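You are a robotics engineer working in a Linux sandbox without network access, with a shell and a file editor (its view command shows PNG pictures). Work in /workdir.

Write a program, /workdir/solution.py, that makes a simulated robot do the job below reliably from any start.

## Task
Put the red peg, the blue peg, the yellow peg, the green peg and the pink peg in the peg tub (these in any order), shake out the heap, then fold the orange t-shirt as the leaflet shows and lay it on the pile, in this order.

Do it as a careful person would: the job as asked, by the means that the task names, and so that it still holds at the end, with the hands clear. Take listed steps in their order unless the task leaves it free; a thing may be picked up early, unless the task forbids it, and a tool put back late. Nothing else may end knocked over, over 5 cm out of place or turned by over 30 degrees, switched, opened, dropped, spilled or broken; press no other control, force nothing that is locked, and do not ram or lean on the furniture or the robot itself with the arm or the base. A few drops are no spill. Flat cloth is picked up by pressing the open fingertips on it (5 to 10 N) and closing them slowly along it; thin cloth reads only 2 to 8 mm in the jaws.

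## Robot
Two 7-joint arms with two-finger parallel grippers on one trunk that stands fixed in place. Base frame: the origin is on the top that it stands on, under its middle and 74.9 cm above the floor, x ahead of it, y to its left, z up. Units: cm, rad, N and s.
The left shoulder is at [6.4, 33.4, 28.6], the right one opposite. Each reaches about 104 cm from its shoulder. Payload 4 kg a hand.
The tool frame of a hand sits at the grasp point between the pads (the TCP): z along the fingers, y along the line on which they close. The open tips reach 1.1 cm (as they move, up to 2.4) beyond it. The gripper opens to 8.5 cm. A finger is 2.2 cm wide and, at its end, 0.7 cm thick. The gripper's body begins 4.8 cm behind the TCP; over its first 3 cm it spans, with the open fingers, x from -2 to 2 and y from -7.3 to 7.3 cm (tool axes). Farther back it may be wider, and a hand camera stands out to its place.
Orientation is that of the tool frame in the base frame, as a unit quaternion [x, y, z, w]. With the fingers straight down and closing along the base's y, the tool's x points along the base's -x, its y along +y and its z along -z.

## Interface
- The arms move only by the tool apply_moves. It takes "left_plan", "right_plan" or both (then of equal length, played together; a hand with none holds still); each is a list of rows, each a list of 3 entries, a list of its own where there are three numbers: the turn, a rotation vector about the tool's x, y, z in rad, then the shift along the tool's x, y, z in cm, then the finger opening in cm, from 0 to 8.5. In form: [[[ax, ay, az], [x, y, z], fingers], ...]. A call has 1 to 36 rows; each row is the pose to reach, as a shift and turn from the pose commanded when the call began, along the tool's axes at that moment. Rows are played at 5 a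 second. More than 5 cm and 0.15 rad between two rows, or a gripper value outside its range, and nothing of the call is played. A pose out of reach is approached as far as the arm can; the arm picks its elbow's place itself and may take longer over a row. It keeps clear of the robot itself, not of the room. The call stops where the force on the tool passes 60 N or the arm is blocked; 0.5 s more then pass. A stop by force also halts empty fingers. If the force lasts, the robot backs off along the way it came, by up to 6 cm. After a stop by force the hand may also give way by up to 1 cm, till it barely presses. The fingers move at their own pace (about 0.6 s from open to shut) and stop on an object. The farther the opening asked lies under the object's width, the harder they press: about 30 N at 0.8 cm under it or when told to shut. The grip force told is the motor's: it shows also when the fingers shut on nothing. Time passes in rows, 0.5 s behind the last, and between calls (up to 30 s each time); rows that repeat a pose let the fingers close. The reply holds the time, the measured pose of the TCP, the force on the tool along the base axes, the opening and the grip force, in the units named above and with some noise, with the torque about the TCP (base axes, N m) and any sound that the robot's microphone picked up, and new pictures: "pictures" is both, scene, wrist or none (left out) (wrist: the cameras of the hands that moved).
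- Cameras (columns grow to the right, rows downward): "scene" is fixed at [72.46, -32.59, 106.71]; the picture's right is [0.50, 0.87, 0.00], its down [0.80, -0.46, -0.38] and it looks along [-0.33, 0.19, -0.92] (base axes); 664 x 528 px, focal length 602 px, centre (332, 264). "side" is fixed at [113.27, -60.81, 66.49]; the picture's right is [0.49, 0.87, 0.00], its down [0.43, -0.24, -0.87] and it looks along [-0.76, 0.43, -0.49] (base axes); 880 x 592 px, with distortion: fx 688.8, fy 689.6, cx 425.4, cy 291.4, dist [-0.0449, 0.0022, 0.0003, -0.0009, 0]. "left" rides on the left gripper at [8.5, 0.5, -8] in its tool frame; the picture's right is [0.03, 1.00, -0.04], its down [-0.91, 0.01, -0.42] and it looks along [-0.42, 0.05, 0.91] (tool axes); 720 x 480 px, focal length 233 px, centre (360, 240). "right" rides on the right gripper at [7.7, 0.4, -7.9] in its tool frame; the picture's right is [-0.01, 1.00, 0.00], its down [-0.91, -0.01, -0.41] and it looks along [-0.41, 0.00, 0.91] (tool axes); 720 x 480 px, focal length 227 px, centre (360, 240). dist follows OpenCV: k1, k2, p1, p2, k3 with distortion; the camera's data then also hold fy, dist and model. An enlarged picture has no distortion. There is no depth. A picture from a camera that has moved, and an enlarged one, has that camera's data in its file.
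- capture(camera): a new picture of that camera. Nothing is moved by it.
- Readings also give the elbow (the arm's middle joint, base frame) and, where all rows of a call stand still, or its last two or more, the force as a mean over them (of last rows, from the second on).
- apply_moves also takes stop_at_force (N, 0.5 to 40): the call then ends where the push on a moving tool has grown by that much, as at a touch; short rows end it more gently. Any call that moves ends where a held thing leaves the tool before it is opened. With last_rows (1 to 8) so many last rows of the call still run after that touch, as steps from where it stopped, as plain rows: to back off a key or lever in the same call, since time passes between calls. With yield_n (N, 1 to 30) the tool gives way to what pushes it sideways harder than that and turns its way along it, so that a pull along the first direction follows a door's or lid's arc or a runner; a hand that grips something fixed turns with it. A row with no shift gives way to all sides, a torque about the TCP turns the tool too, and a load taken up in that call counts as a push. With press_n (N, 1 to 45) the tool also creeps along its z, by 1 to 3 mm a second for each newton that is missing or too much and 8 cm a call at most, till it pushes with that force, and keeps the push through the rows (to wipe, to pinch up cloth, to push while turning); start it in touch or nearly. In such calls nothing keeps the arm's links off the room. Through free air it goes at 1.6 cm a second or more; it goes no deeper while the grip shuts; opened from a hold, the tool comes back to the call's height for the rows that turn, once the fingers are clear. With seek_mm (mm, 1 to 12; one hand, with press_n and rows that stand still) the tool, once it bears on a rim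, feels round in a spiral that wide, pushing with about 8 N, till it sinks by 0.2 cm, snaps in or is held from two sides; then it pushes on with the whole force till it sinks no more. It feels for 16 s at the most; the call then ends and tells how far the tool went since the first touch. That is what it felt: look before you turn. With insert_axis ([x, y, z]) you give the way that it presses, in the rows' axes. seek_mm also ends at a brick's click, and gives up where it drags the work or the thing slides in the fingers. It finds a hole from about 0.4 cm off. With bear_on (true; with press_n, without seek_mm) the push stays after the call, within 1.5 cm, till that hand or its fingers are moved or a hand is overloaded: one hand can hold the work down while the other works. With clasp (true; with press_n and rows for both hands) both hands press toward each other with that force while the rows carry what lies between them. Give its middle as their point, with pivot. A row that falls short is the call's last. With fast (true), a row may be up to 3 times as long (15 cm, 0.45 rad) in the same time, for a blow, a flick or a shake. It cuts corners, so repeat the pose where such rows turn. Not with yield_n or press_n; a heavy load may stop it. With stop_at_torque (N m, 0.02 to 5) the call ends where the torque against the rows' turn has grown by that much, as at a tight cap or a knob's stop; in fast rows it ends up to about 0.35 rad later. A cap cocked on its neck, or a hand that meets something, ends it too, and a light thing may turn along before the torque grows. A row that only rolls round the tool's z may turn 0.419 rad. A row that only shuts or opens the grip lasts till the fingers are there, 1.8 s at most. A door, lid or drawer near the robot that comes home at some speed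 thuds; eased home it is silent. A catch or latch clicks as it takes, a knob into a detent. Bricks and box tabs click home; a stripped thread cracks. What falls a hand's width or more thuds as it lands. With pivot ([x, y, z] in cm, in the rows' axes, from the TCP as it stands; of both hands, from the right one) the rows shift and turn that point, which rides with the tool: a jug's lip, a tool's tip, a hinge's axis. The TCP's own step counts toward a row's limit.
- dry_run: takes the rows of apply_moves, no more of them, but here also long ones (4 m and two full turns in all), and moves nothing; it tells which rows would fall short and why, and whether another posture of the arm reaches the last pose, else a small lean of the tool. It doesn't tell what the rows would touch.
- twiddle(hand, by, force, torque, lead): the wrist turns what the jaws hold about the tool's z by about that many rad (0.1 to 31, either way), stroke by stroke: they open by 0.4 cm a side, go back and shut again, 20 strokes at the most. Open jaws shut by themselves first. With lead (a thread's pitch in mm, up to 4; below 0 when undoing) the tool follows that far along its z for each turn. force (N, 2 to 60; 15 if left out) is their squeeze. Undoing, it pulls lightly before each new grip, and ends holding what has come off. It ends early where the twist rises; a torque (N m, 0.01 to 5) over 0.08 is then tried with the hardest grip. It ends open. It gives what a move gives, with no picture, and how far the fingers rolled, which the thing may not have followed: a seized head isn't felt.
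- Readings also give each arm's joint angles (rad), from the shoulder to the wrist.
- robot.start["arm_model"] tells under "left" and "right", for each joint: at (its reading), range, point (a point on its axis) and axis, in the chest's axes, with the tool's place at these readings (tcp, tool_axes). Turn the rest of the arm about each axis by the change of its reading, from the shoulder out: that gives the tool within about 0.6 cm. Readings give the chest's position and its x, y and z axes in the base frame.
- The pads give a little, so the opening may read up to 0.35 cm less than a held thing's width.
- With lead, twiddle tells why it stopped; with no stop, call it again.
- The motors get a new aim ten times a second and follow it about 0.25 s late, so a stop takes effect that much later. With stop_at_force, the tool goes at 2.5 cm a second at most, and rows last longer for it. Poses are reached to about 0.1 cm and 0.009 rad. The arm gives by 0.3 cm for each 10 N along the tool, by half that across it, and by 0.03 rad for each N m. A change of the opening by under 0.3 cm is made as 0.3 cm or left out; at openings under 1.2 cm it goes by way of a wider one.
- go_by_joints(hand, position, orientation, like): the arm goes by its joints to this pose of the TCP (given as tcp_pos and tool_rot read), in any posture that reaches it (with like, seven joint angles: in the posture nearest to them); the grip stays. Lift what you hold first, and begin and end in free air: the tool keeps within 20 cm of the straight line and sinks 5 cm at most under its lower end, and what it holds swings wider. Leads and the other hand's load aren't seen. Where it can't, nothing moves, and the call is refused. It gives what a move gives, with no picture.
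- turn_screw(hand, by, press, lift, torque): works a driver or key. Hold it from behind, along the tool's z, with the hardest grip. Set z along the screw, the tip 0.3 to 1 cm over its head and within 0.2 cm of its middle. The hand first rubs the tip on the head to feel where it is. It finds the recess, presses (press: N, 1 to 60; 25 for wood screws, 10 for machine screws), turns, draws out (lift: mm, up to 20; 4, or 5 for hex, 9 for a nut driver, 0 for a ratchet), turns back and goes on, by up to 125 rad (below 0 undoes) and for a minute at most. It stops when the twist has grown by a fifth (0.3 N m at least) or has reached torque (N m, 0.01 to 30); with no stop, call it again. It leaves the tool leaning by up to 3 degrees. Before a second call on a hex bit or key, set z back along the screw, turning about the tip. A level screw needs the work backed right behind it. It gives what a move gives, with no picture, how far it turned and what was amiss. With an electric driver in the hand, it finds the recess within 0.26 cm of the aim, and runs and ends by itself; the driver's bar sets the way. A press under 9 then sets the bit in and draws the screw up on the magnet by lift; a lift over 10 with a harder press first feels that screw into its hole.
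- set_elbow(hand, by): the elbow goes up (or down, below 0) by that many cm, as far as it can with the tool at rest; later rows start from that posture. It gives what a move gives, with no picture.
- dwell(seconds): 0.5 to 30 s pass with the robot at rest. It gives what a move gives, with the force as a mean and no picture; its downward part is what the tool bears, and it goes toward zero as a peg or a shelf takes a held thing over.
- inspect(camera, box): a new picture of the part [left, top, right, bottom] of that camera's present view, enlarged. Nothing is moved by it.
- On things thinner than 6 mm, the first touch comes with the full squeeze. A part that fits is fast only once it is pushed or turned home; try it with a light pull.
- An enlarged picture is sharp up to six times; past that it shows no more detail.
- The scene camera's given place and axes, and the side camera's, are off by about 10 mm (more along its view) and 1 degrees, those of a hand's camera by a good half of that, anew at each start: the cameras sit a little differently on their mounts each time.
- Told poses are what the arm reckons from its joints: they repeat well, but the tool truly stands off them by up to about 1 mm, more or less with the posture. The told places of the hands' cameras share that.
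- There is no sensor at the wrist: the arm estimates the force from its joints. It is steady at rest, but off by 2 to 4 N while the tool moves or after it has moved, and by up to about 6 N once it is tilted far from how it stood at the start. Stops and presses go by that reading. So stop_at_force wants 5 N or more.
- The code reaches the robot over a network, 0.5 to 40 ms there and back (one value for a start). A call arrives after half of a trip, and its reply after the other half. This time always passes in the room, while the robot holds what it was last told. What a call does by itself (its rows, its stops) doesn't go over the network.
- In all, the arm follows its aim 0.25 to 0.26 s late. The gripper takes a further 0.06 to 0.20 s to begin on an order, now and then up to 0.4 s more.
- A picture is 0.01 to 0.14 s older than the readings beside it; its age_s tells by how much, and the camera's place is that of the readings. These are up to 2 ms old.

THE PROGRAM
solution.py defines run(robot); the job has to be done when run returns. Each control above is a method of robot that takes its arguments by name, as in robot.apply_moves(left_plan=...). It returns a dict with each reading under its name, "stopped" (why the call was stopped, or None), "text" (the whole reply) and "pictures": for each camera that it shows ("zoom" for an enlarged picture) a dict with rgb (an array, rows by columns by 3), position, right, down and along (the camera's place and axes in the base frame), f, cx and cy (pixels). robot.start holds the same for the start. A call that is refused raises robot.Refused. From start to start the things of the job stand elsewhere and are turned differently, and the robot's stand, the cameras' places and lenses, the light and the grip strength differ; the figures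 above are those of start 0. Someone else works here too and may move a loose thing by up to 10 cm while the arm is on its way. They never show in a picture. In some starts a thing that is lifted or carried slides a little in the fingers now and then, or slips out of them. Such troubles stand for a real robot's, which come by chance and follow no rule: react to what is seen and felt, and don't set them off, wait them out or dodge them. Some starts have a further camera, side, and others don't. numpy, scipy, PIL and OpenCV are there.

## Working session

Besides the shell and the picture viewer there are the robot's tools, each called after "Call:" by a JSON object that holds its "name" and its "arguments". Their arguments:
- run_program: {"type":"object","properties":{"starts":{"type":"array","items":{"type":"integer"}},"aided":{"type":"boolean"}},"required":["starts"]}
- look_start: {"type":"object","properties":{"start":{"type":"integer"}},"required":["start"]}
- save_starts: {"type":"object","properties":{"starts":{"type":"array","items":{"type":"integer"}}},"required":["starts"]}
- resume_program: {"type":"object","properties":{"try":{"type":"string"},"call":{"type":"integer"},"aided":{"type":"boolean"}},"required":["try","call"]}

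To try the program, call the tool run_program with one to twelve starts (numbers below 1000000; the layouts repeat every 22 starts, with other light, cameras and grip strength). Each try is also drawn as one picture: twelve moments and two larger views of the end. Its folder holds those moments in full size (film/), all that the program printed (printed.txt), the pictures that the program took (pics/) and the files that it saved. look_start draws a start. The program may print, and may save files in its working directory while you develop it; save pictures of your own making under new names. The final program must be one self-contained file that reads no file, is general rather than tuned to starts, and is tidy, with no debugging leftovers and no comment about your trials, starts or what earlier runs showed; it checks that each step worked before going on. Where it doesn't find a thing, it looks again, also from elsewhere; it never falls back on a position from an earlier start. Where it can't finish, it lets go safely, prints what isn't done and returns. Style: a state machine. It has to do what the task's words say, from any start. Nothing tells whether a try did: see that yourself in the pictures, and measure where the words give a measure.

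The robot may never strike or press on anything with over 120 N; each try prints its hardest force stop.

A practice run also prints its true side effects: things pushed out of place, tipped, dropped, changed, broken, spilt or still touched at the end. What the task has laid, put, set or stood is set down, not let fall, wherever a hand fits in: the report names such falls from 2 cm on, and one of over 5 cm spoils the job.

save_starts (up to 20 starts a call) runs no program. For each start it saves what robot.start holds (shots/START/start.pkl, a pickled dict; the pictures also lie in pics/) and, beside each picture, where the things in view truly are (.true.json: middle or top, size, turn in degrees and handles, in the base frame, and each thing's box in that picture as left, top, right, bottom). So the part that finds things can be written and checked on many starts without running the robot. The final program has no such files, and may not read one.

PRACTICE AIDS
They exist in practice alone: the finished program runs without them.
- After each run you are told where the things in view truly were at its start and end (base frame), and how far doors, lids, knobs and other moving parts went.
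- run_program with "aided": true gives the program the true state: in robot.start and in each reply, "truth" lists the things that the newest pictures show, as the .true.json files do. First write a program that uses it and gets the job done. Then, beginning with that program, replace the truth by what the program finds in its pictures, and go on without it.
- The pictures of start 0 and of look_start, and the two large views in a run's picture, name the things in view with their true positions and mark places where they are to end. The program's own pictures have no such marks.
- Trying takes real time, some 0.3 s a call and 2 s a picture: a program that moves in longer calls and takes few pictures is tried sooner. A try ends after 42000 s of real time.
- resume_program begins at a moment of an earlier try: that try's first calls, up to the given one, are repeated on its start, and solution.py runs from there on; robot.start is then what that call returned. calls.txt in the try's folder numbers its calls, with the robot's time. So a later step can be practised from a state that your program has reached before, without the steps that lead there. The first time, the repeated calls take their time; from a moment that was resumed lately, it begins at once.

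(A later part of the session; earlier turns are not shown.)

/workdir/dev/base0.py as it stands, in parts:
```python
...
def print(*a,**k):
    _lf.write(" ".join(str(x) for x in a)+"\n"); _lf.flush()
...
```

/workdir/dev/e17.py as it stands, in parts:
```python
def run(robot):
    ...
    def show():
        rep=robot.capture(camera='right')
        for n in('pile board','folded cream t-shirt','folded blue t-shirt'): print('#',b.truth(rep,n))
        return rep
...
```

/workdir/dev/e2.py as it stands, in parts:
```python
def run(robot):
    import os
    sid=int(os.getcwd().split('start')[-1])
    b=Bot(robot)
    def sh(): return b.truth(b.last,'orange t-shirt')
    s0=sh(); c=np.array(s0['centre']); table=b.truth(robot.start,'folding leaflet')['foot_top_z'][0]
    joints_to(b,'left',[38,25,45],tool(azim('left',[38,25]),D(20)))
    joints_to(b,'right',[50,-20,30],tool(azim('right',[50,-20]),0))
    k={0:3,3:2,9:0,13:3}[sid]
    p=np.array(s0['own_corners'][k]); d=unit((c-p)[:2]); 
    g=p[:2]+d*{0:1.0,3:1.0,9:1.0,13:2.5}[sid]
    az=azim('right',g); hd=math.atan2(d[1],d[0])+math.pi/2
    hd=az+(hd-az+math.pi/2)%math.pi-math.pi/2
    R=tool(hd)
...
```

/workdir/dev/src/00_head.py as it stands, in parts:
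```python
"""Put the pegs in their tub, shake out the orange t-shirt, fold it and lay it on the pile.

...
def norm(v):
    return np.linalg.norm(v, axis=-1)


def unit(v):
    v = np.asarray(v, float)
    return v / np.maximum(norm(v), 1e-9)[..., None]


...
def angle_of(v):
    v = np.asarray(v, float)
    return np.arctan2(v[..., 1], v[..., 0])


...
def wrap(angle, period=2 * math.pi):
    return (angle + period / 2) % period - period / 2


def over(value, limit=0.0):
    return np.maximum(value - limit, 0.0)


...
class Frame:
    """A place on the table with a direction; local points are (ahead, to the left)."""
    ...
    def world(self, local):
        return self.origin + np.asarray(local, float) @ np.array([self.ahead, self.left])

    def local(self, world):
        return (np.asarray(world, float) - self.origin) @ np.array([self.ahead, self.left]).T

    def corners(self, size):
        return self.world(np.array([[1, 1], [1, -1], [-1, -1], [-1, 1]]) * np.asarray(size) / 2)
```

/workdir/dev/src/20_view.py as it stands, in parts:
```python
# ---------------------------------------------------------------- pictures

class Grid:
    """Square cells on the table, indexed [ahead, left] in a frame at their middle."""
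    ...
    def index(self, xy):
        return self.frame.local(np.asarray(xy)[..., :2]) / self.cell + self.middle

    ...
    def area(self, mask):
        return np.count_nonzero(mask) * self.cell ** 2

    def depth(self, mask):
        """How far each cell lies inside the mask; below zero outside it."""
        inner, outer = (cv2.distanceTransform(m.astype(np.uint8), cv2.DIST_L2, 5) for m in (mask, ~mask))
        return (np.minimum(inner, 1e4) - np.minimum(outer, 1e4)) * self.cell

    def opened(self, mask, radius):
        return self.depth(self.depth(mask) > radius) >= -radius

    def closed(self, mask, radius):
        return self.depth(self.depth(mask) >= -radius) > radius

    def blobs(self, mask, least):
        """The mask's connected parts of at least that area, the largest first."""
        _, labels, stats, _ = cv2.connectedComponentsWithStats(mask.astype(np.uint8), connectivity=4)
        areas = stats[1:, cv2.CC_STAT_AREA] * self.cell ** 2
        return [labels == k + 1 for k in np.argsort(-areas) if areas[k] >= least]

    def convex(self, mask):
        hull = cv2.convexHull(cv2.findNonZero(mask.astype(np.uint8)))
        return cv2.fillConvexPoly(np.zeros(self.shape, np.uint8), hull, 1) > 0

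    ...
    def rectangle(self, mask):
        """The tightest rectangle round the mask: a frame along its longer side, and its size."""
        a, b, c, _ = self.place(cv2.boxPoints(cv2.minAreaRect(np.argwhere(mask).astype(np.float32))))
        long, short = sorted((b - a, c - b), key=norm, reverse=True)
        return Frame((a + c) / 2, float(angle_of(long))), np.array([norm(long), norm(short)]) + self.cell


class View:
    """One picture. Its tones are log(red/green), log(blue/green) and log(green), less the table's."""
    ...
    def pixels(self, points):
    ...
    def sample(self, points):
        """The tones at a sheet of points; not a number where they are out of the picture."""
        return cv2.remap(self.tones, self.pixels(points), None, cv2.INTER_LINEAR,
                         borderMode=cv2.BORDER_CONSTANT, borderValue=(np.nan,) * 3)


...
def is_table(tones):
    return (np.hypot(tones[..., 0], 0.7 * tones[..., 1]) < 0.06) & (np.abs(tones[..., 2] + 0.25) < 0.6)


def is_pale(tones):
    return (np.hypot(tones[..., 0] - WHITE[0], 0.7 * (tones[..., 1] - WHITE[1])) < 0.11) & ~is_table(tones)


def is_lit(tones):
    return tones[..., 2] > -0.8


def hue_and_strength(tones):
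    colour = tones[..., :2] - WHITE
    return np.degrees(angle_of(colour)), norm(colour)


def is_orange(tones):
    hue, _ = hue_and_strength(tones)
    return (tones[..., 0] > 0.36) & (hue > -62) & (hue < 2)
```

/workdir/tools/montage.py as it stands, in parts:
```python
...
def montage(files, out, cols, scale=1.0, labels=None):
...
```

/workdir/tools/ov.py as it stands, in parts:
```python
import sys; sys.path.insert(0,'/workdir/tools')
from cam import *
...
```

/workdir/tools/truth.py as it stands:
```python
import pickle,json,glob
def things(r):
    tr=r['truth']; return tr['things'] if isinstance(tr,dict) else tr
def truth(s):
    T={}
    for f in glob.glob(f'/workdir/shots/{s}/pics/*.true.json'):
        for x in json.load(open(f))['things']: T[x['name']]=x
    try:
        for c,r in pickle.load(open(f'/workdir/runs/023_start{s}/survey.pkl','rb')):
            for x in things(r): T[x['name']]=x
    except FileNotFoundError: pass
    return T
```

View /workdir/view/a.png

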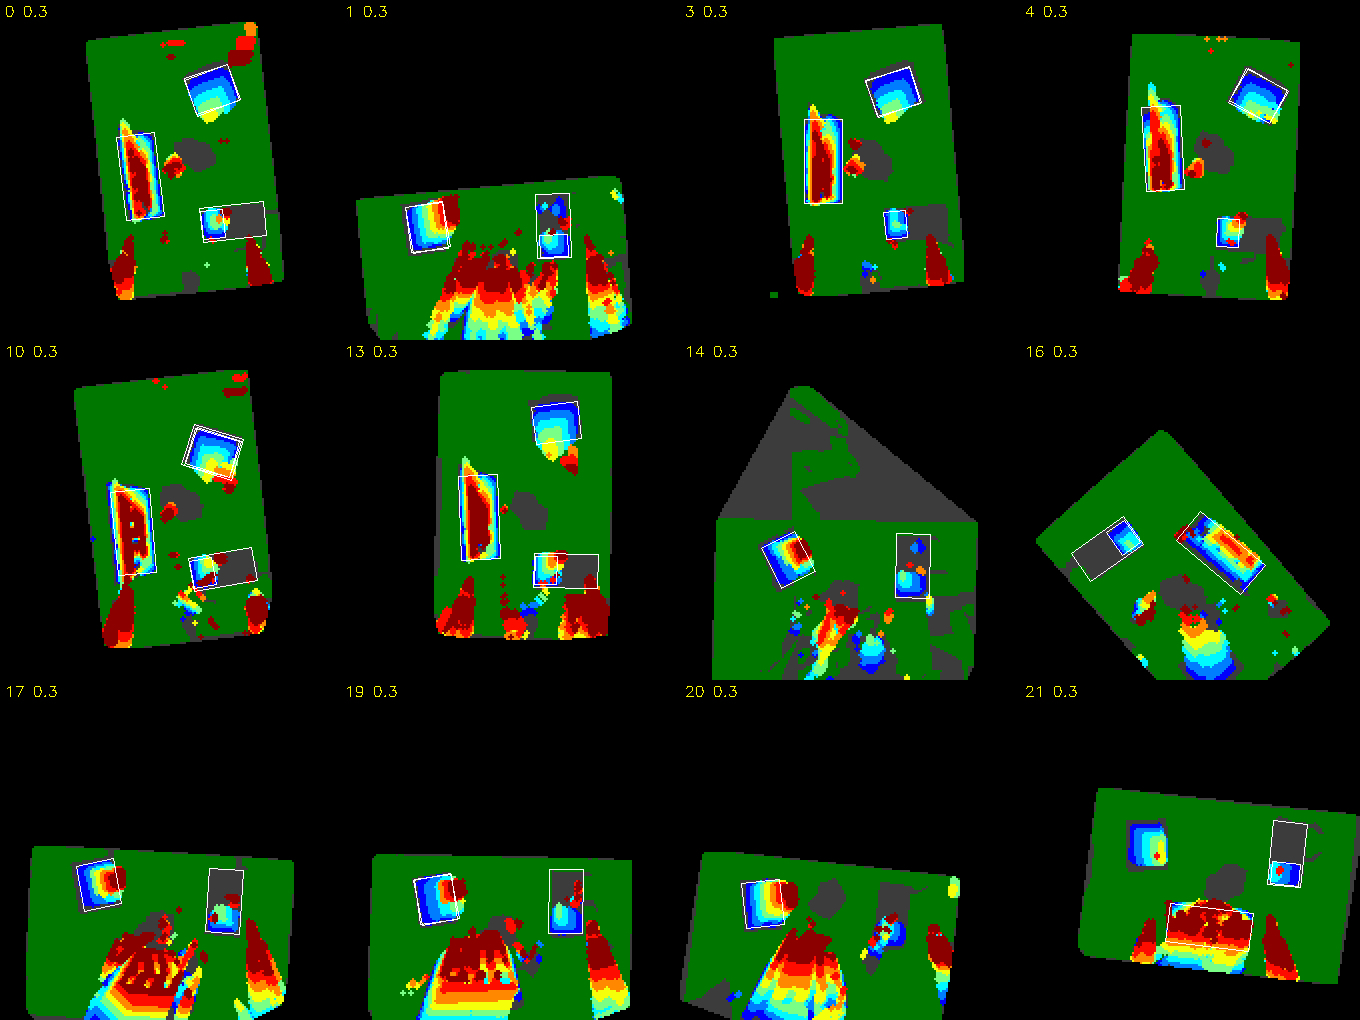

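```bash
cd /workdir; cat > dev/src/25_room.py <<'E'
# ---------------------------------------------------------------- the things on the table

LEAFLET, LEAFLET_TOP, LEAFLET_RIDGE = (42.0, 19.3), 26.5, 3.7
PILE_BOARD, PILE, PILE_TOP = (26.0, 21.0), (22.9, 18.9), 5.1
PEG_BOARD, BOARD_TOP = (32.0, 17.0), 0.9
TUB, TUB_FLOOR, TUB_TOP = (14.0, 11.0), 1.3, 4.5
PEG_TOP = 1.2
PEG_HUES = {"red": -8, "pink": 28, "blue": 128, "green": -148, "yellow": -82}
POSTS = ((0.0, 0.0), (6.0, 33.0), (6.0, -33.0))


def fit_rectangle(grid, inside, outside, size, angles):
    """The frame in which a rectangle best covers `inside` and is ringed by `outside`, and how well."""
    cells = np.rint(np.asarray(size)[::-1] / grid.cell / 2 - 0.5).astype(int) * 2 + 1
    wider = cells + 2 * round(2.0 / grid.cell)
    maps = np.dstack([inside, outside]).astype(np.float32)
    fits = []
    for angle in angles:
        turn = cv2.getRotationMatrix2D(tuple(grid.middle[::-1]), -math.degrees(angle - grid.frame.angle), 1)
        turned = cv2.warpAffine(maps, turn, grid.shape[::-1])
        core, whole = (cv2.boxFilter(turned, -1, tuple(map(int, n)), normalize=False, borderType=cv2.BORDER_CONSTANT)
                       for n in (cells, wider))
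        score = core[..., 0] / cells.prod() + 0.5 * (whole - core)[..., 1] / (wider.prod() - cells.prod())
        best = np.argwhere(score >= score.max() - 1e-3)
        best = best[norm(best - best[0]) * grid.cell < 4].mean(0)
        fits.append((Frame(Frame(grid.frame.origin, angle).world((best - grid.middle) * grid.cell), angle),
                     score.max() / 1.5))
    return max(fits, key=lambda fit: fit[1])


class Room:
    """The table and what stands on it."""

    def __init__(self):
        self.grid = Grid(Frame(np.array([45.0, 0.0]), 0.0), (190, 190), 1.0)
        self.table = -0.4
        self.top = np.ones(self.grid.shape, bool)
        self.bare = self.top
        self.leaflet = self.pile = self.board = self.tub = self.heap = None
        self.update()

    def survey(self, views):
        """Find the table's top, and each thing by the patch of the top that it hides in every view."""
        grid = self.grid

        def share(test, height):
            tones = [view.sample(xyz(grid.xy, self.table + height)) for view in views]
            return sum(test(t) & is_lit(t) for t in tones) / np.maximum(sum(is_lit(t) for t in tones), 1)

        green = share(is_table, 0.0)
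        parts = grid.blobs(grid.opened(green > 0.55, 2.0), 150)
        if not parts:
            return False
        joined = grid.blobs(grid.closed(np.any(parts, 0), 3.0) | grid.opened(green > 0.2, 2.0), 150)[0]
        self.top = grid.convex(np.any(parts, 0) & joined)
        self.bare = grid.opened(green > 0, 1.5) & self.top
        hidden = self.top & ~self.bare
        heaps = grid.blobs((share(is_orange, 2.0) > 0.7) & hidden, 60)
        self.heap = grid.xy[heaps[0]].mean(0) if heaps else None
        pale, orange = share(is_pale, 3.5), share(is_orange, 1.0)
        angles = np.radians(np.arange(0, 180, 4))
        found = []
        for size, look in ((LEAFLET, 0.6 + 0.4 * pale), (PILE_BOARD, 0.5 + 0.5 * pale), (PEG_BOARD, 1 - 0.3 * pale)):
            frame, score = fit_rectangle(grid, hidden * look * (1 - 0.5 * orange), self.bare, size, angles)
            found.append(frame if score > 0.6 else None)
            hidden = hidden & ~(grid.box(frame, size) & (score > 0.6))
        self.leaflet, self.pile, self.board = found
        if self.leaflet:
            self.leaflet = min((replace(self.leaflet, angle=self.leaflet.angle + a) for a in (0, math.pi)),
                               key=lambda frame: self._ridge_misses(frame, views))
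        if self.board:
            ends = [Frame(self.board.world((s * 10.0, 0)), self.board.angle + math.pi / 2) for s in (1, -1)]
            self.tub = max(ends, key=lambda end: pale[grid.box(end, TUB)].mean())
        self.update()
        return all(thing is not None for thing in (self.leaflet, self.pile, self.board, self.heap))

    def _ridge_misses(self, frame, views):
        ridge = frame.world([[(u, LEAFLET_RIDGE) for u in np.linspace(-20, 20, 41)]])
        return sum(is_table(view.sample(xyz(ridge, self.table + LEAFLET_TOP - 1))).sum() for view in views)

    def update(self):
        """Work out the heights of things, the distances from them and the space left for cloth."""
        grid = self.grid
        self.floor = np.zeros(grid.shape)
        if self.board:
            self.floor[grid.box(self.board, PEG_BOARD)] = BOARD_TOP
        self.heights = np.zeros(grid.shape)
        if self.pile:
            self.heights[grid.box(self.pile, PILE_BOARD)] = BOARD_TOP
            self.heights[grid.box(self.pile, PILE)] = PILE_TOP
        if self.tub:
            self.heights[grid.box(self.tub, TUB)] = TUB_TOP
        if self.leaflet:
            side, half = self.leaflet.local(grid.xy)[..., 1], LEAFLET[1] / 2 + 1
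            roof = np.interp(side, [-half, LEAFLET_RIDGE - 1, LEAFLET_RIDGE + 1, half], [1, LEAFLET_TOP, LEAFLET_TOP, 1])
            self.heights = np.where(grid.box(self.leaflet, np.add(LEAFLET, 1)), roof, self.heights)
        posts = np.min([norm(grid.xy - post) for post in POSTS], 0)
        self.clear = np.minimum(grid.depth(self.heights == 0), posts - 6.0)
        self.inland = grid.depth(self.top)
        self.levels = np.array([h for h in np.arange(2.0, LEAFLET_TOP + 1, 2.5) if (self.heights >= h).any()])
        self.gaps = np.dstack([np.zeros(grid.shape + (0,))] + [over(grid.depth(self.heights < h), 0.5) for h in self.levels])

    def distance(self, points):
        """How far points are from the things on the table and from the trunk."""
        rise = over(points[..., 2:] - self.table - self.levels)
        things = np.hypot(self.grid.at(self.gaps, points), rise).min(-1, initial=99.0)
        return np.minimum(things, norm(points[..., :2]) - np.where(points[..., 2] < 14, 5.5, 3.5))

    def surface(self, xy):
        return self.table + self.grid.at(self.floor, xy)

    def highest(self, xy, within):
        """The height of the tallest thing near any of these places."""
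        near = self.grid.at(self.gaps, xy).reshape(-1, len(self.levels) or 1).min(0, initial=99.0) < within
        return self.table + max([0.0, *self.levels[near[:len(self.levels)]]])


def find_pile(view, room):
    """The pile's frame, pointing to its collar; None if it does not show."""
    grid = Grid(room.pile, (56, 56), 0.25)
    tones = view.sample(xyz(grid.xy, room.table + PILE_TOP - 0.8))
    cream = is_pale(tones) & (tones[..., 2] > -0.25)
    patches = grid.blobs(grid.opened(grid.closed(cream, 0.5), 2.0), 200)
    if not patches:
        return None
    patch = min(patches, key=lambda p: norm(grid.xy[p].mean(0) - room.pile.origin))
    cream &= norm(tones[..., :2] - np.median(tones[patch], 0)[:2]) < 0.06
    frame = room.pile
    for turns in (np.arange(-36, 37, 6), np.arange(-4, 5)):
        frame, score = fit_rectangle(grid, cream, ~cream, np.subtract(PILE, 1.2), frame.angle + np.radians(turns))
    if score < 0.75:
        return None
    shade = cv2.morphologyEx(cv2.GaussianBlur(np.nan_to_num(tones[..., 2]), (0, 0), 1.5), cv2.MORPH_BLACKHAT,
                             np.ones((17, 17), np.uint8))
    return max((replace(frame, angle=frame.angle + a) for a in (0, math.pi)),
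               key=lambda f: shade[grid.box(replace(f, origin=f.world((6.5, 0))), (7, 11))].mean())


def find_tub(view, room):
    """The tub's frame, along its longer side; None if it does not show."""
    grid = Grid(room.tub, (40, 40), 0.2)
    tones = view.sample(xyz(grid.xy, room.table + TUB_TOP))
    wood = (tones[..., 0] > 0.14) & (tones[..., 0] < 0.36) & is_lit(tones) & grid.box(room.board, PEG_BOARD)
    if grid.area(wood) < 20:
        return None
    steel = is_pale(tones) & is_lit(tones) & (tones[..., 1] > np.percentile(tones[wood, 1], 30) + 0.11)
    steel = ndimage.binary_fill_holes(grid.closed(grid.opened(steel, 0.25), 0.8))
    frame = room.tub
    for turns in (np.arange(-90, 90, 6), np.arange(-4, 5)):
        frame, score = fit_rectangle(grid, steel, ~steel, TUB, frame.angle + np.radians(turns))
    return frame if score > 0.8 else None


@dataclass
class Peg:
    colour: str
    frame: Frame
    foot: float
    length: float


def find_pegs(view, room, grid):
    """The best match for each peg's colour within the grid."""
    tones = view.sample(xyz(grid.xy, room.table + 1.3))
    hue, strength = hue_and_strength(tones)
    usable = (tones[..., 2] + np.maximum(over(tones[..., 0]), tones[..., 1]) > -0.7) & room.grid.at(room.top, grid.xy)
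    if room.leaflet:
        usable &= ~grid.box(room.leaflet, LEAFLET)
    cloth = grid.opened(grid.closed(is_orange(tones), 0.4), 2.0)
    vivid = (strength > np.where((hue > -110) & (hue < -20), 0.52, 0.3)) & usable & (grid.depth(cloth) < -1.0)
    names, hues = list(PEG_HUES), np.array(list(PEG_HUES.values()))
    families = (np.abs(wrap(hue - middle, 360)) < half for middle, half in ((15, 45), (128, 45), (-150, 30), (-85, 25)))
    found = []
    for blob in itertools.chain(*(grid.blobs(grid.closed(vivid & family, 0.4), 2.5) for family in families)):
        frame, size = grid.rectangle(blob)
        if 3.5 < size[0] < 9.5 and size[1] < 3.6:
            spread = grid.xy[blob] - grid.xy[blob].mean(0)
            frame.angle = float(angle_of(np.linalg.eigh(spread.T @ spread)[1][:, 1]))
            frame.origin = frame.world((0, frame.local(grid.xy[grid.convex(blob)].mean(0))[1]))
            foot = float(np.mean(room.surface(frame.world([(-3, 0), (0, 0), (3, 0)]))))
            scale = (view.position[2] - foot - 0.6 * PEG_TOP) / (view.position[2] - room.table - 1.3)
            frame.origin = view.position[:2] + (frame.origin - view.position[:2]) * scale
            off = np.abs(wrap(hue_and_strength(np.nanmedian(tones[blob & vivid], 0))[0] - hues, 360))
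            found += [(abs(size[0] - 7.4) + off[k] / 10, len(found), Peg(names[k], frame, foot, size[0]))
                      for k in np.flatnonzero(off < 35)]
    pegs, used = {}, set()
    for _, blob, peg in sorted(found, key=lambda match: match[0]):
        if peg.colour not in pegs and blob not in used:
            pegs[peg.colour] = peg
            used.add(blob)
    return pegs


E
cat > /tmp/v2.py <<'E'
for f in('00_head','20_view','25_room'): exec(open(f'/workdir/dev/src/{f}.py').read())
import sys,time; sys.path.insert(0,'/workdir/tools')
from truth import *; from montage import montage
ims=[];labs=[]
def err(f,t,off=0,per=180):
    if f is None: return 'NONE'
    if t is None: return f'({f.origin.round(0)},{math.degrees(f.angle):.0f})'
    return f"{(f.origin-t['centre'][:2]).round(1)}{wrap(math.degrees(f.angle)-t['yaw']-off,per):.0f}"
for s in (0,1,3,4,10,13,14,16,17,19,20,21):
    S=pickle.load(open(f'runs/023_start{s}/survey.pkl','rb')); T=truth(s); t0=time.time()
    A=[View(r['pictures'][k]) for k,r in S]
    V=[A[i] for i in (1,2,3,4,5,6)]
    R=Room(); ok=R.survey(V); G=R.grid; dt=time.time()-t0
    R.table=T['red peg']['foot_top_z'][0]-.9
    print(s,ok,f'{dt:.1f}s leaf',err(R.leaflet,T.get('folding leaflet'),0,360),'pile',err(R.pile,T.get('folded cream t-shirt'),90),'board',err(R.board,T.get('peg board'),90),'tub',err(R.tub,T.get('peg tub')),'heap',R.heap is not None and (R.heap-T['orange t-shirt']['centre'][:2]).round(0))
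    def best(c): 
        c=xyz(c,2); return min([v for v,(k,r) in zip(A,S) if k!='scene'],key=lambda v:norm(v.position-c)+100*(not(50<v.pixels(c)[1]<225)))
    if R.pile: print('    pile',err(find_pile(best(R.pile.origin),R),T.get('folded cream t-shirt'),90,360),end=' ')
    if R.tub:
        print('tub',err(find_tub(best(R.tub.origin),R),T.get('peg tub')))
        P=find_pegs(best(T['green peg']['centre']),R,Grid(R.board,(64,56),.2)); print('    ',*[f"{c} {err(p.frame,T.get(c+' peg'))}" for c,p in P.items()])
    im=np.zeros(G.shape+(3,),np.uint8); im[R.top]=(60,60,60); im[R.bare]=(0,120,0); H=R.heights+R.floor
    cm=cv2.applyColorMap((H*9).astype(np.uint8),cv2.COLORMAP_JET); im[H>0]=cm[H>0]
    im=cv2.resize(im,None,fx=2,fy=2,interpolation=0)
    for n,t in T.items():
        if 'size' in t and 'centre' in t and not n.endswith(' peg'):
            c=Frame(np.array(t['centre'][:2]),deg(t['yaw'])).corners(t['size'][:2]); cv2.polylines(im,[(G.index(c)[:,::-1]*2+1).astype(np.int32)],True,(255,255,255))
    ims.append(im[::-1,::-1].copy()); labs.append(f'{s}')
montage(ims,'view/a.png',4,.9,labs)
E
python3 /tmp/v2.py
```

```text
0 True 0.3s leaf [-1.5 -0.2]1 pile [1.5 0.1]1 board [-0.2 -0.7]0 tub [-0.1 -0.7]0 heap [0. 0.]
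    pile [-0.6 -0.4]3 tub [-0.8 -0.1]0
     blue [-0.6  0.4]1 green [-0.4  0.2]0 red [-0.4  0.3]1 pink [-0.2  0.3]1
1 True 0.3s leaf ([-19.  10.],100) pile [-0.5  2.4]-2 board [-0.5 -0.4]-2 tub [-0.5 -0.1]-2 heap [-0. -0.]
    pile [ 1.2 -0.3]0 tub [ 0.7 -0.5]2
     green [-0.   0.9]1 red [-0.7  1.2]1
3 True 0.2s leaf [-0.5  0.2]0 pile [ 0.8 -0.3]-1 board ([ 29. -22.],96) tub [0.2 0.5]1 heap [ 1. -0.]
    pile [ 0.7 -0.4]2 tub [ 0.6 -0.1]1
     red [ 0.2 -0.7]-0 blue [ 0.3 -0.4]0 green [ 0.  -0.6]0
4 True 0.2s leaf [-1.   0.6]1 pile [ 0.8 -0.6]-2 board ([ 23. -20.],88) tub [-0.6 -0.8]1 heap [-0.  0.]
    pile [-0.3 -0.3]2 tub [ 0.2 -0.6]1
     green [-0.2 -0.5]0 red [-0.2 -1.1]-0
10 True 0.2s leaf [5.  2.1]3 pile [ 1.6 -0.3]-2 board [-0.  -0.9]0 tub [-0.1 -1. ]0 heap [0. 0.]
    pile [0.6 0.3]2 tub [ 0.7 -0.2]5
     green [ 0.5 -0.7]11 red [ 0.7 -1.1]1 blue [ 0.4 -2.2]3
13 True 0.2s leaf [-0.8  1.3]-2 pile [1.6 0.5]-1 board [0.3 0.3]-1 tub [0.4 0.3]-1 heap [0. 0.]
    pile [-0.3  0.6]1 tub [-0.8  0.9]1
     red [0.5 0.4]0 green [0.5 0.4]1 pink [0.8 0.3]0 blue [0.5 0.2]1
14 True 0.2s leaf ([ 26. -22.],180) pile [0.5 2.5]1 board [-44.9  56.6]-55 tub ([-12.  27.],214) heap [4. 0.]
    pile [0.9 0.3]1 tub NONE
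    
16 True 0.2s leaf [ 0.  -0.6]-2 pile ([-24.  -1.],124) board [ 0.  -0.5]-1 tub [-0.1 -0.5]-1 heap [0. 0.]
    pile ([-25.   0.],308) tub [-0.  -0.8]-1
     red [-0.5  0.3]-1 pink [-0.9  0.4]-1 green [-0.7  0.6]-0 blue [-0.7  0.4]-2
17 True 0.2s leaf ([-15.  18.],84) pile [0.4 1.5]-3 board [-1.2 -0.1]0 tub ([ 18. -17.],266) heap [0. 1.]
    pile [0.7 0.4]0 tub ([ 18. -16.],266)
     green [ 0.2 -0.9]-0 red [-1.3 -1.1]-1
19 True 0.2s leaf ([-14.  25.],88) pile [-0.7  1. ]-3 board [-1.7 -0.3]1 tub ([ 18. -18.],90) heap [-1.  1.]
    pile [ 0.5 -0.5]0 tub ([ 18. -18.],90)
     green [-0.1 -0.5]1 red [-1. -1.]0 blue [ 1.1 -0.3]1
20 True 0.2s leaf ([-16.  37.],76) pile [-0.2  0.9]-2 board ([ 22. -11.],172) tub ([ 12. -10.],262) heap [-0.  1.]
    pile [-0.1 -0.5]3 tub NONE
     green [0.5 0.5]-0 red [0.6 0.4]1 blue [2.  0.2]1
21 True 0.2s leaf [0.1 0.3]1 pile ([58. 32.],0) board [ 1.2 -0.5]-2 tub [ 1.3 -0.1]-2 heap [0. 0.]
    pile ([57. 31.],183) tub [0.  0.1]-0
     yellow [ 0.3 -0.1]0 green [0.3 0.1]0 pink [-0.1  0.2]-0 blue [0.7 0.1]1 red [0.4 0.2]1
```

View /workdir/view/a.png

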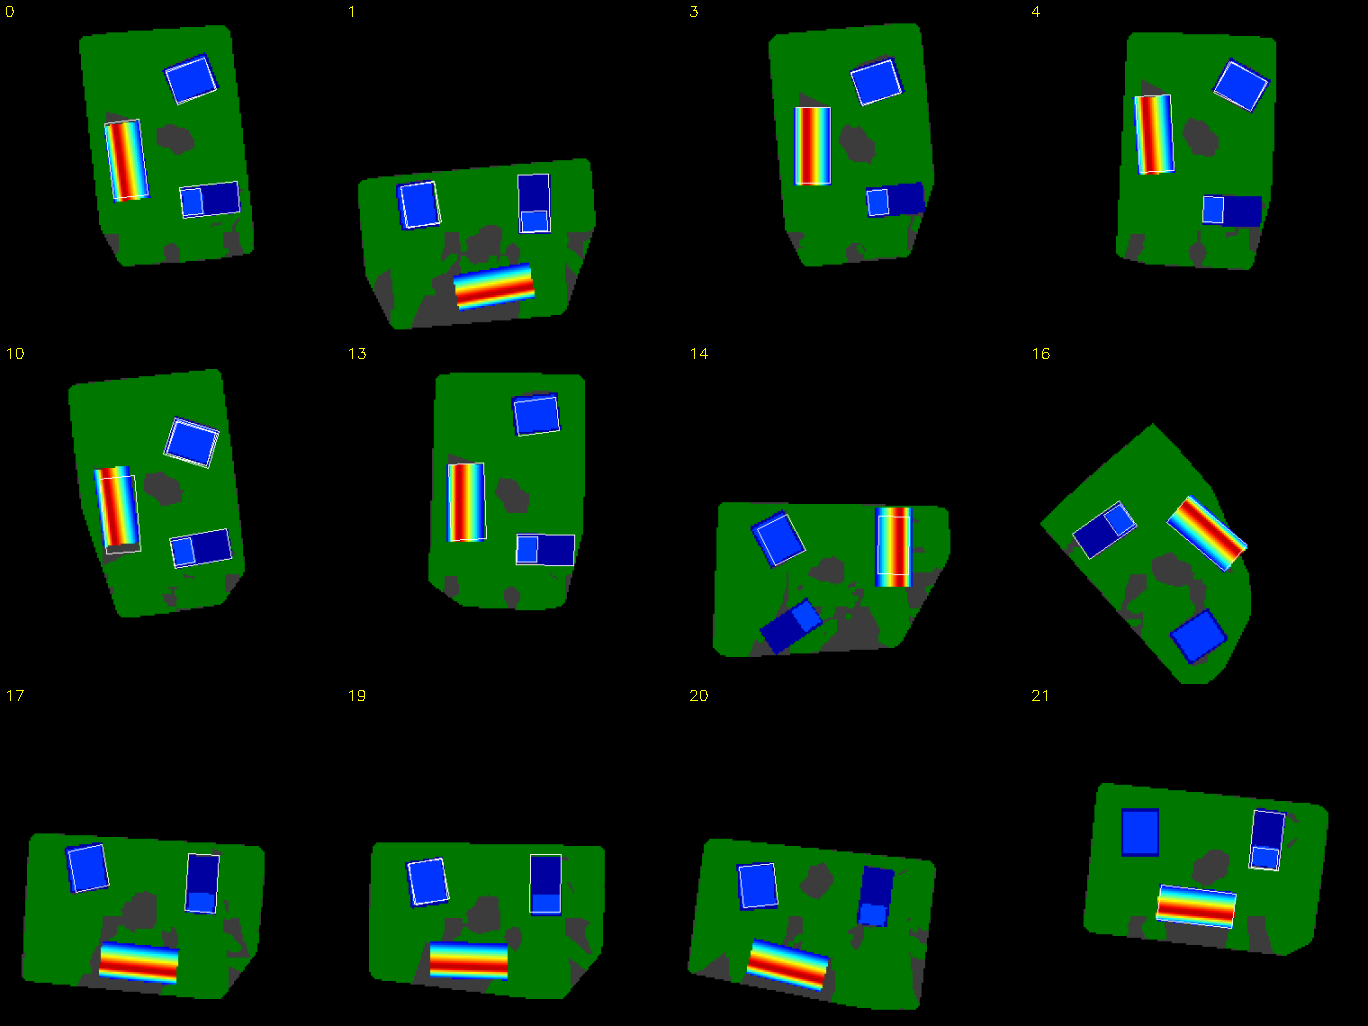

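```bash
cd /workdir; cat > /tmp/v3.py <<'E'
for f in('00_head','20_view','25_room'): exec(open(f'/workdir/dev/src/{f}.py').read())
import sys,time; sys.path.insert(0,'/workdir/tools')
from truth import *
from scipy.optimize import least_squares
for s in (0,1,3,4,10,13,14,17,21):
    S=[x for x in pickle.load(open(f'runs/023_start{s}/survey.pkl','rb')) if x[0]!='scene']; T=truth(s); t0=time.time()
    A=[View(r['pictures'][k]) for k,r in S]; hand=np.array([HANDS.index(k) for k,r in S])
    sift=cv2.SIFT_create(1200,contrastThreshold=0.015); F=[]
    for v in A:
        kp,de=sift.detectAndCompute(cv2.cvtColor(v.rgb,cv2.COLOR_RGB2GRAY),None)
        F.append((unit(xyz((np.array([k.pt for k in kp])-0.25-v.centre)/v.focal,1.0)),de))
    I,J,DI,DJ=[],[],[],[]
    for i,j in itertools.combinations(range(len(A)),2):
        for m,n in cv2.BFMatcher().knnMatch(F[i][1],F[j][1],k=2):
            if m.distance<.8*n.distance: I.append(i);J.append(j);DI.append(F[i][0][m.queryIdx]);DJ.append(F[j][0][m.trainIdx])
    I,J,DI,DJ=map(np.array,(I,J,DI,DJ)); C=np.array([v.position for v in A]); X=np.array([v.axes for v in A])
    def geo(x,k=slice(None)):
        x=x.reshape(2,6)[hand]; c=C+np.einsum('ni,nij->nj',x[:,:3],X); ax=Rotation.from_rotvec(x[:,3:]/57.3).as_matrix()@X
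        a=np.einsum('ni,nij->nj',DI[k],ax[I[k]]); b=np.einsum('ni,nij->nj',DJ[k],ax[J[k]]); d=c[J[k]]-c[I[k]]; n=np.cross(a,b); sn=norm(n)
        ta=(np.cross(d,b)*n).sum(1)/sn**2; tb=(np.cross(d,a)*n).sum(1)/sn**2
        return (d*n).sum(1)/sn/np.hypot(ta,tb)*230,ta,tb,sn,c,ax
    r,ta,tb,sn,_,_=geo(np.zeros(12)); k=(np.abs(r)<12)&(ta>18)&(tb>18)&(ta<250)&(tb<250)&(sn>.1)
    x=np.zeros(12)
    for sc in(3,1,.4):
        x=least_squares(lambda x:np.r_[(lambda r:np.sign(r)*np.sqrt(np.log1p((r/sc)**2)))(geo(x,k)[0]),x/.6],x).x
    r,*_,c,ax=geo(x,k)
    print(s,f'{time.time()-t0:.1f}s',k.sum(),(np.abs(r)<1).sum(),x.round(2))
    R=Room(); R.survey(A[:6]); R.table=T['red peg']['foot_top_z'][0]-.9; R.top[:]=True; R.leaflet=None
    R.board=Frame(np.array(T['red peg']['centre'][:2]),0); R.update()
    for it in range(2):
        E=[]
        for v in A:
            P=find_pegs(v,R,Grid(R.board,(50,50),.2))
            if 'red' in P and norm(v.position[:2]-R.board.origin)<45: E.append((P['red'].frame.origin-T['red peg']['centre'][:2]).round(1).tolist())
        print('    ',E)
        for v,cc,aa in zip(A,c,ax): v.position=cc; v.axes=aa
E
python3 /tmp/v3.py
```

```text
0 0.9s 477 333 [-0.84  0.28  0.67  0.26 -0.2  -0.45  0.45 -0.28  0.25 -0.29  0.71 -0.68]
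     [[-0.8, -0.6], [-0.4, 0.3], [-0.7, -0.4]]
     [[-0.0, 0.0], [-0.1, -0.1], [-0.0, -0.1]]
1 0.8s 911 697 [-0.7   0.18  1.11  0.34  0.14 -0.24  0.27  0.06  0.33 -0.02 -0.49 -0.06]
     [[-0.5, 1.0], [0.3, 0.4], [-0.4, 1.1]]
     [[-0.2, 0.2], [-0.4, 0.4], [-0.4, 0.4]]
3 0.8s 430 327 [-0.28 -0.14  0.92  0.17 -0.29 -0.33 -0.37  0.28 -1.01  0.24 -0.41 -0.08]
     [[1.0, -0.1], [0.2, -0.7], [0.6, -0.1]]
     [[-0.2, -0.1], [-0.1, -0.2], [-0.0, -0.1]]
4 0.9s 395 241 [ 0.46 -0.21  0.1  -0.12 -0.07 -0.32  0.65  0.11 -0.56 -0.19  0.71 -0.73]
     [[0.3, -0.6], [-0.2, -1.1], [0.1, -0.9]]
     [[0.0, 0.0], [-0.2, -1.0], [0.1, -0.5]]
10 0.8s 442 317 [ 0.16  0.01  1.06  0.21 -0.06 -0.18 -0.32  0.42 -0.4   0.13 -0.7  -0.28]
     [[0.6, 0.1], [0.7, -1.1], [0.7, 0.1]]
     [[-0.0, 0.0], [0.2, -0.4], [0.1, -0.1]]
13 0.8s 598 441 [-0.64  0.08  0.08  0.12 -0.4  -0.06  0.13 -0.23  0.25 -0.17 -0.49 -0.47]
     [[-0.9, 0.4], [0.5, 0.4], [-0.8, 0.7]]
     [[-0.2, 0.1], [-0.1, -0.0], [-0.2, -0.0]]
14 0.8s 608 438 [-0.38  0.61 -0.03  0.4  -0.23  0.4   0.23  0.52 -0.82 -0.15 -0.27  0.04]
     [[1.2, 0.5], [1.3, 0.5]]
     [[0.6, -0.0], [1.0, -0.1]]
17 0.9s 744 594 [ 0.33  0.62 -0.43  0.01 -0.06  0.03 -0.17 -0.14  1.05  0.21  0.59  0.3 ]
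     [[-1.3, -0.0], [-0.9, -0.9]]
     [[-0.1, -0.0], [-0.5, -0.1]]
21 0.8s 897 707 [ 0.44  0.27 -0.79 -0.19  0.23 -0.59 -0.28  0.03  0.18  0.06 -0.32  0.34]
     [[0.6, 0.2], [0.2, -0.1], [0.2, -0.0]]
     [[0.5, 0.1], [0.2, 0.3], [-0.0, 0.2]]
```

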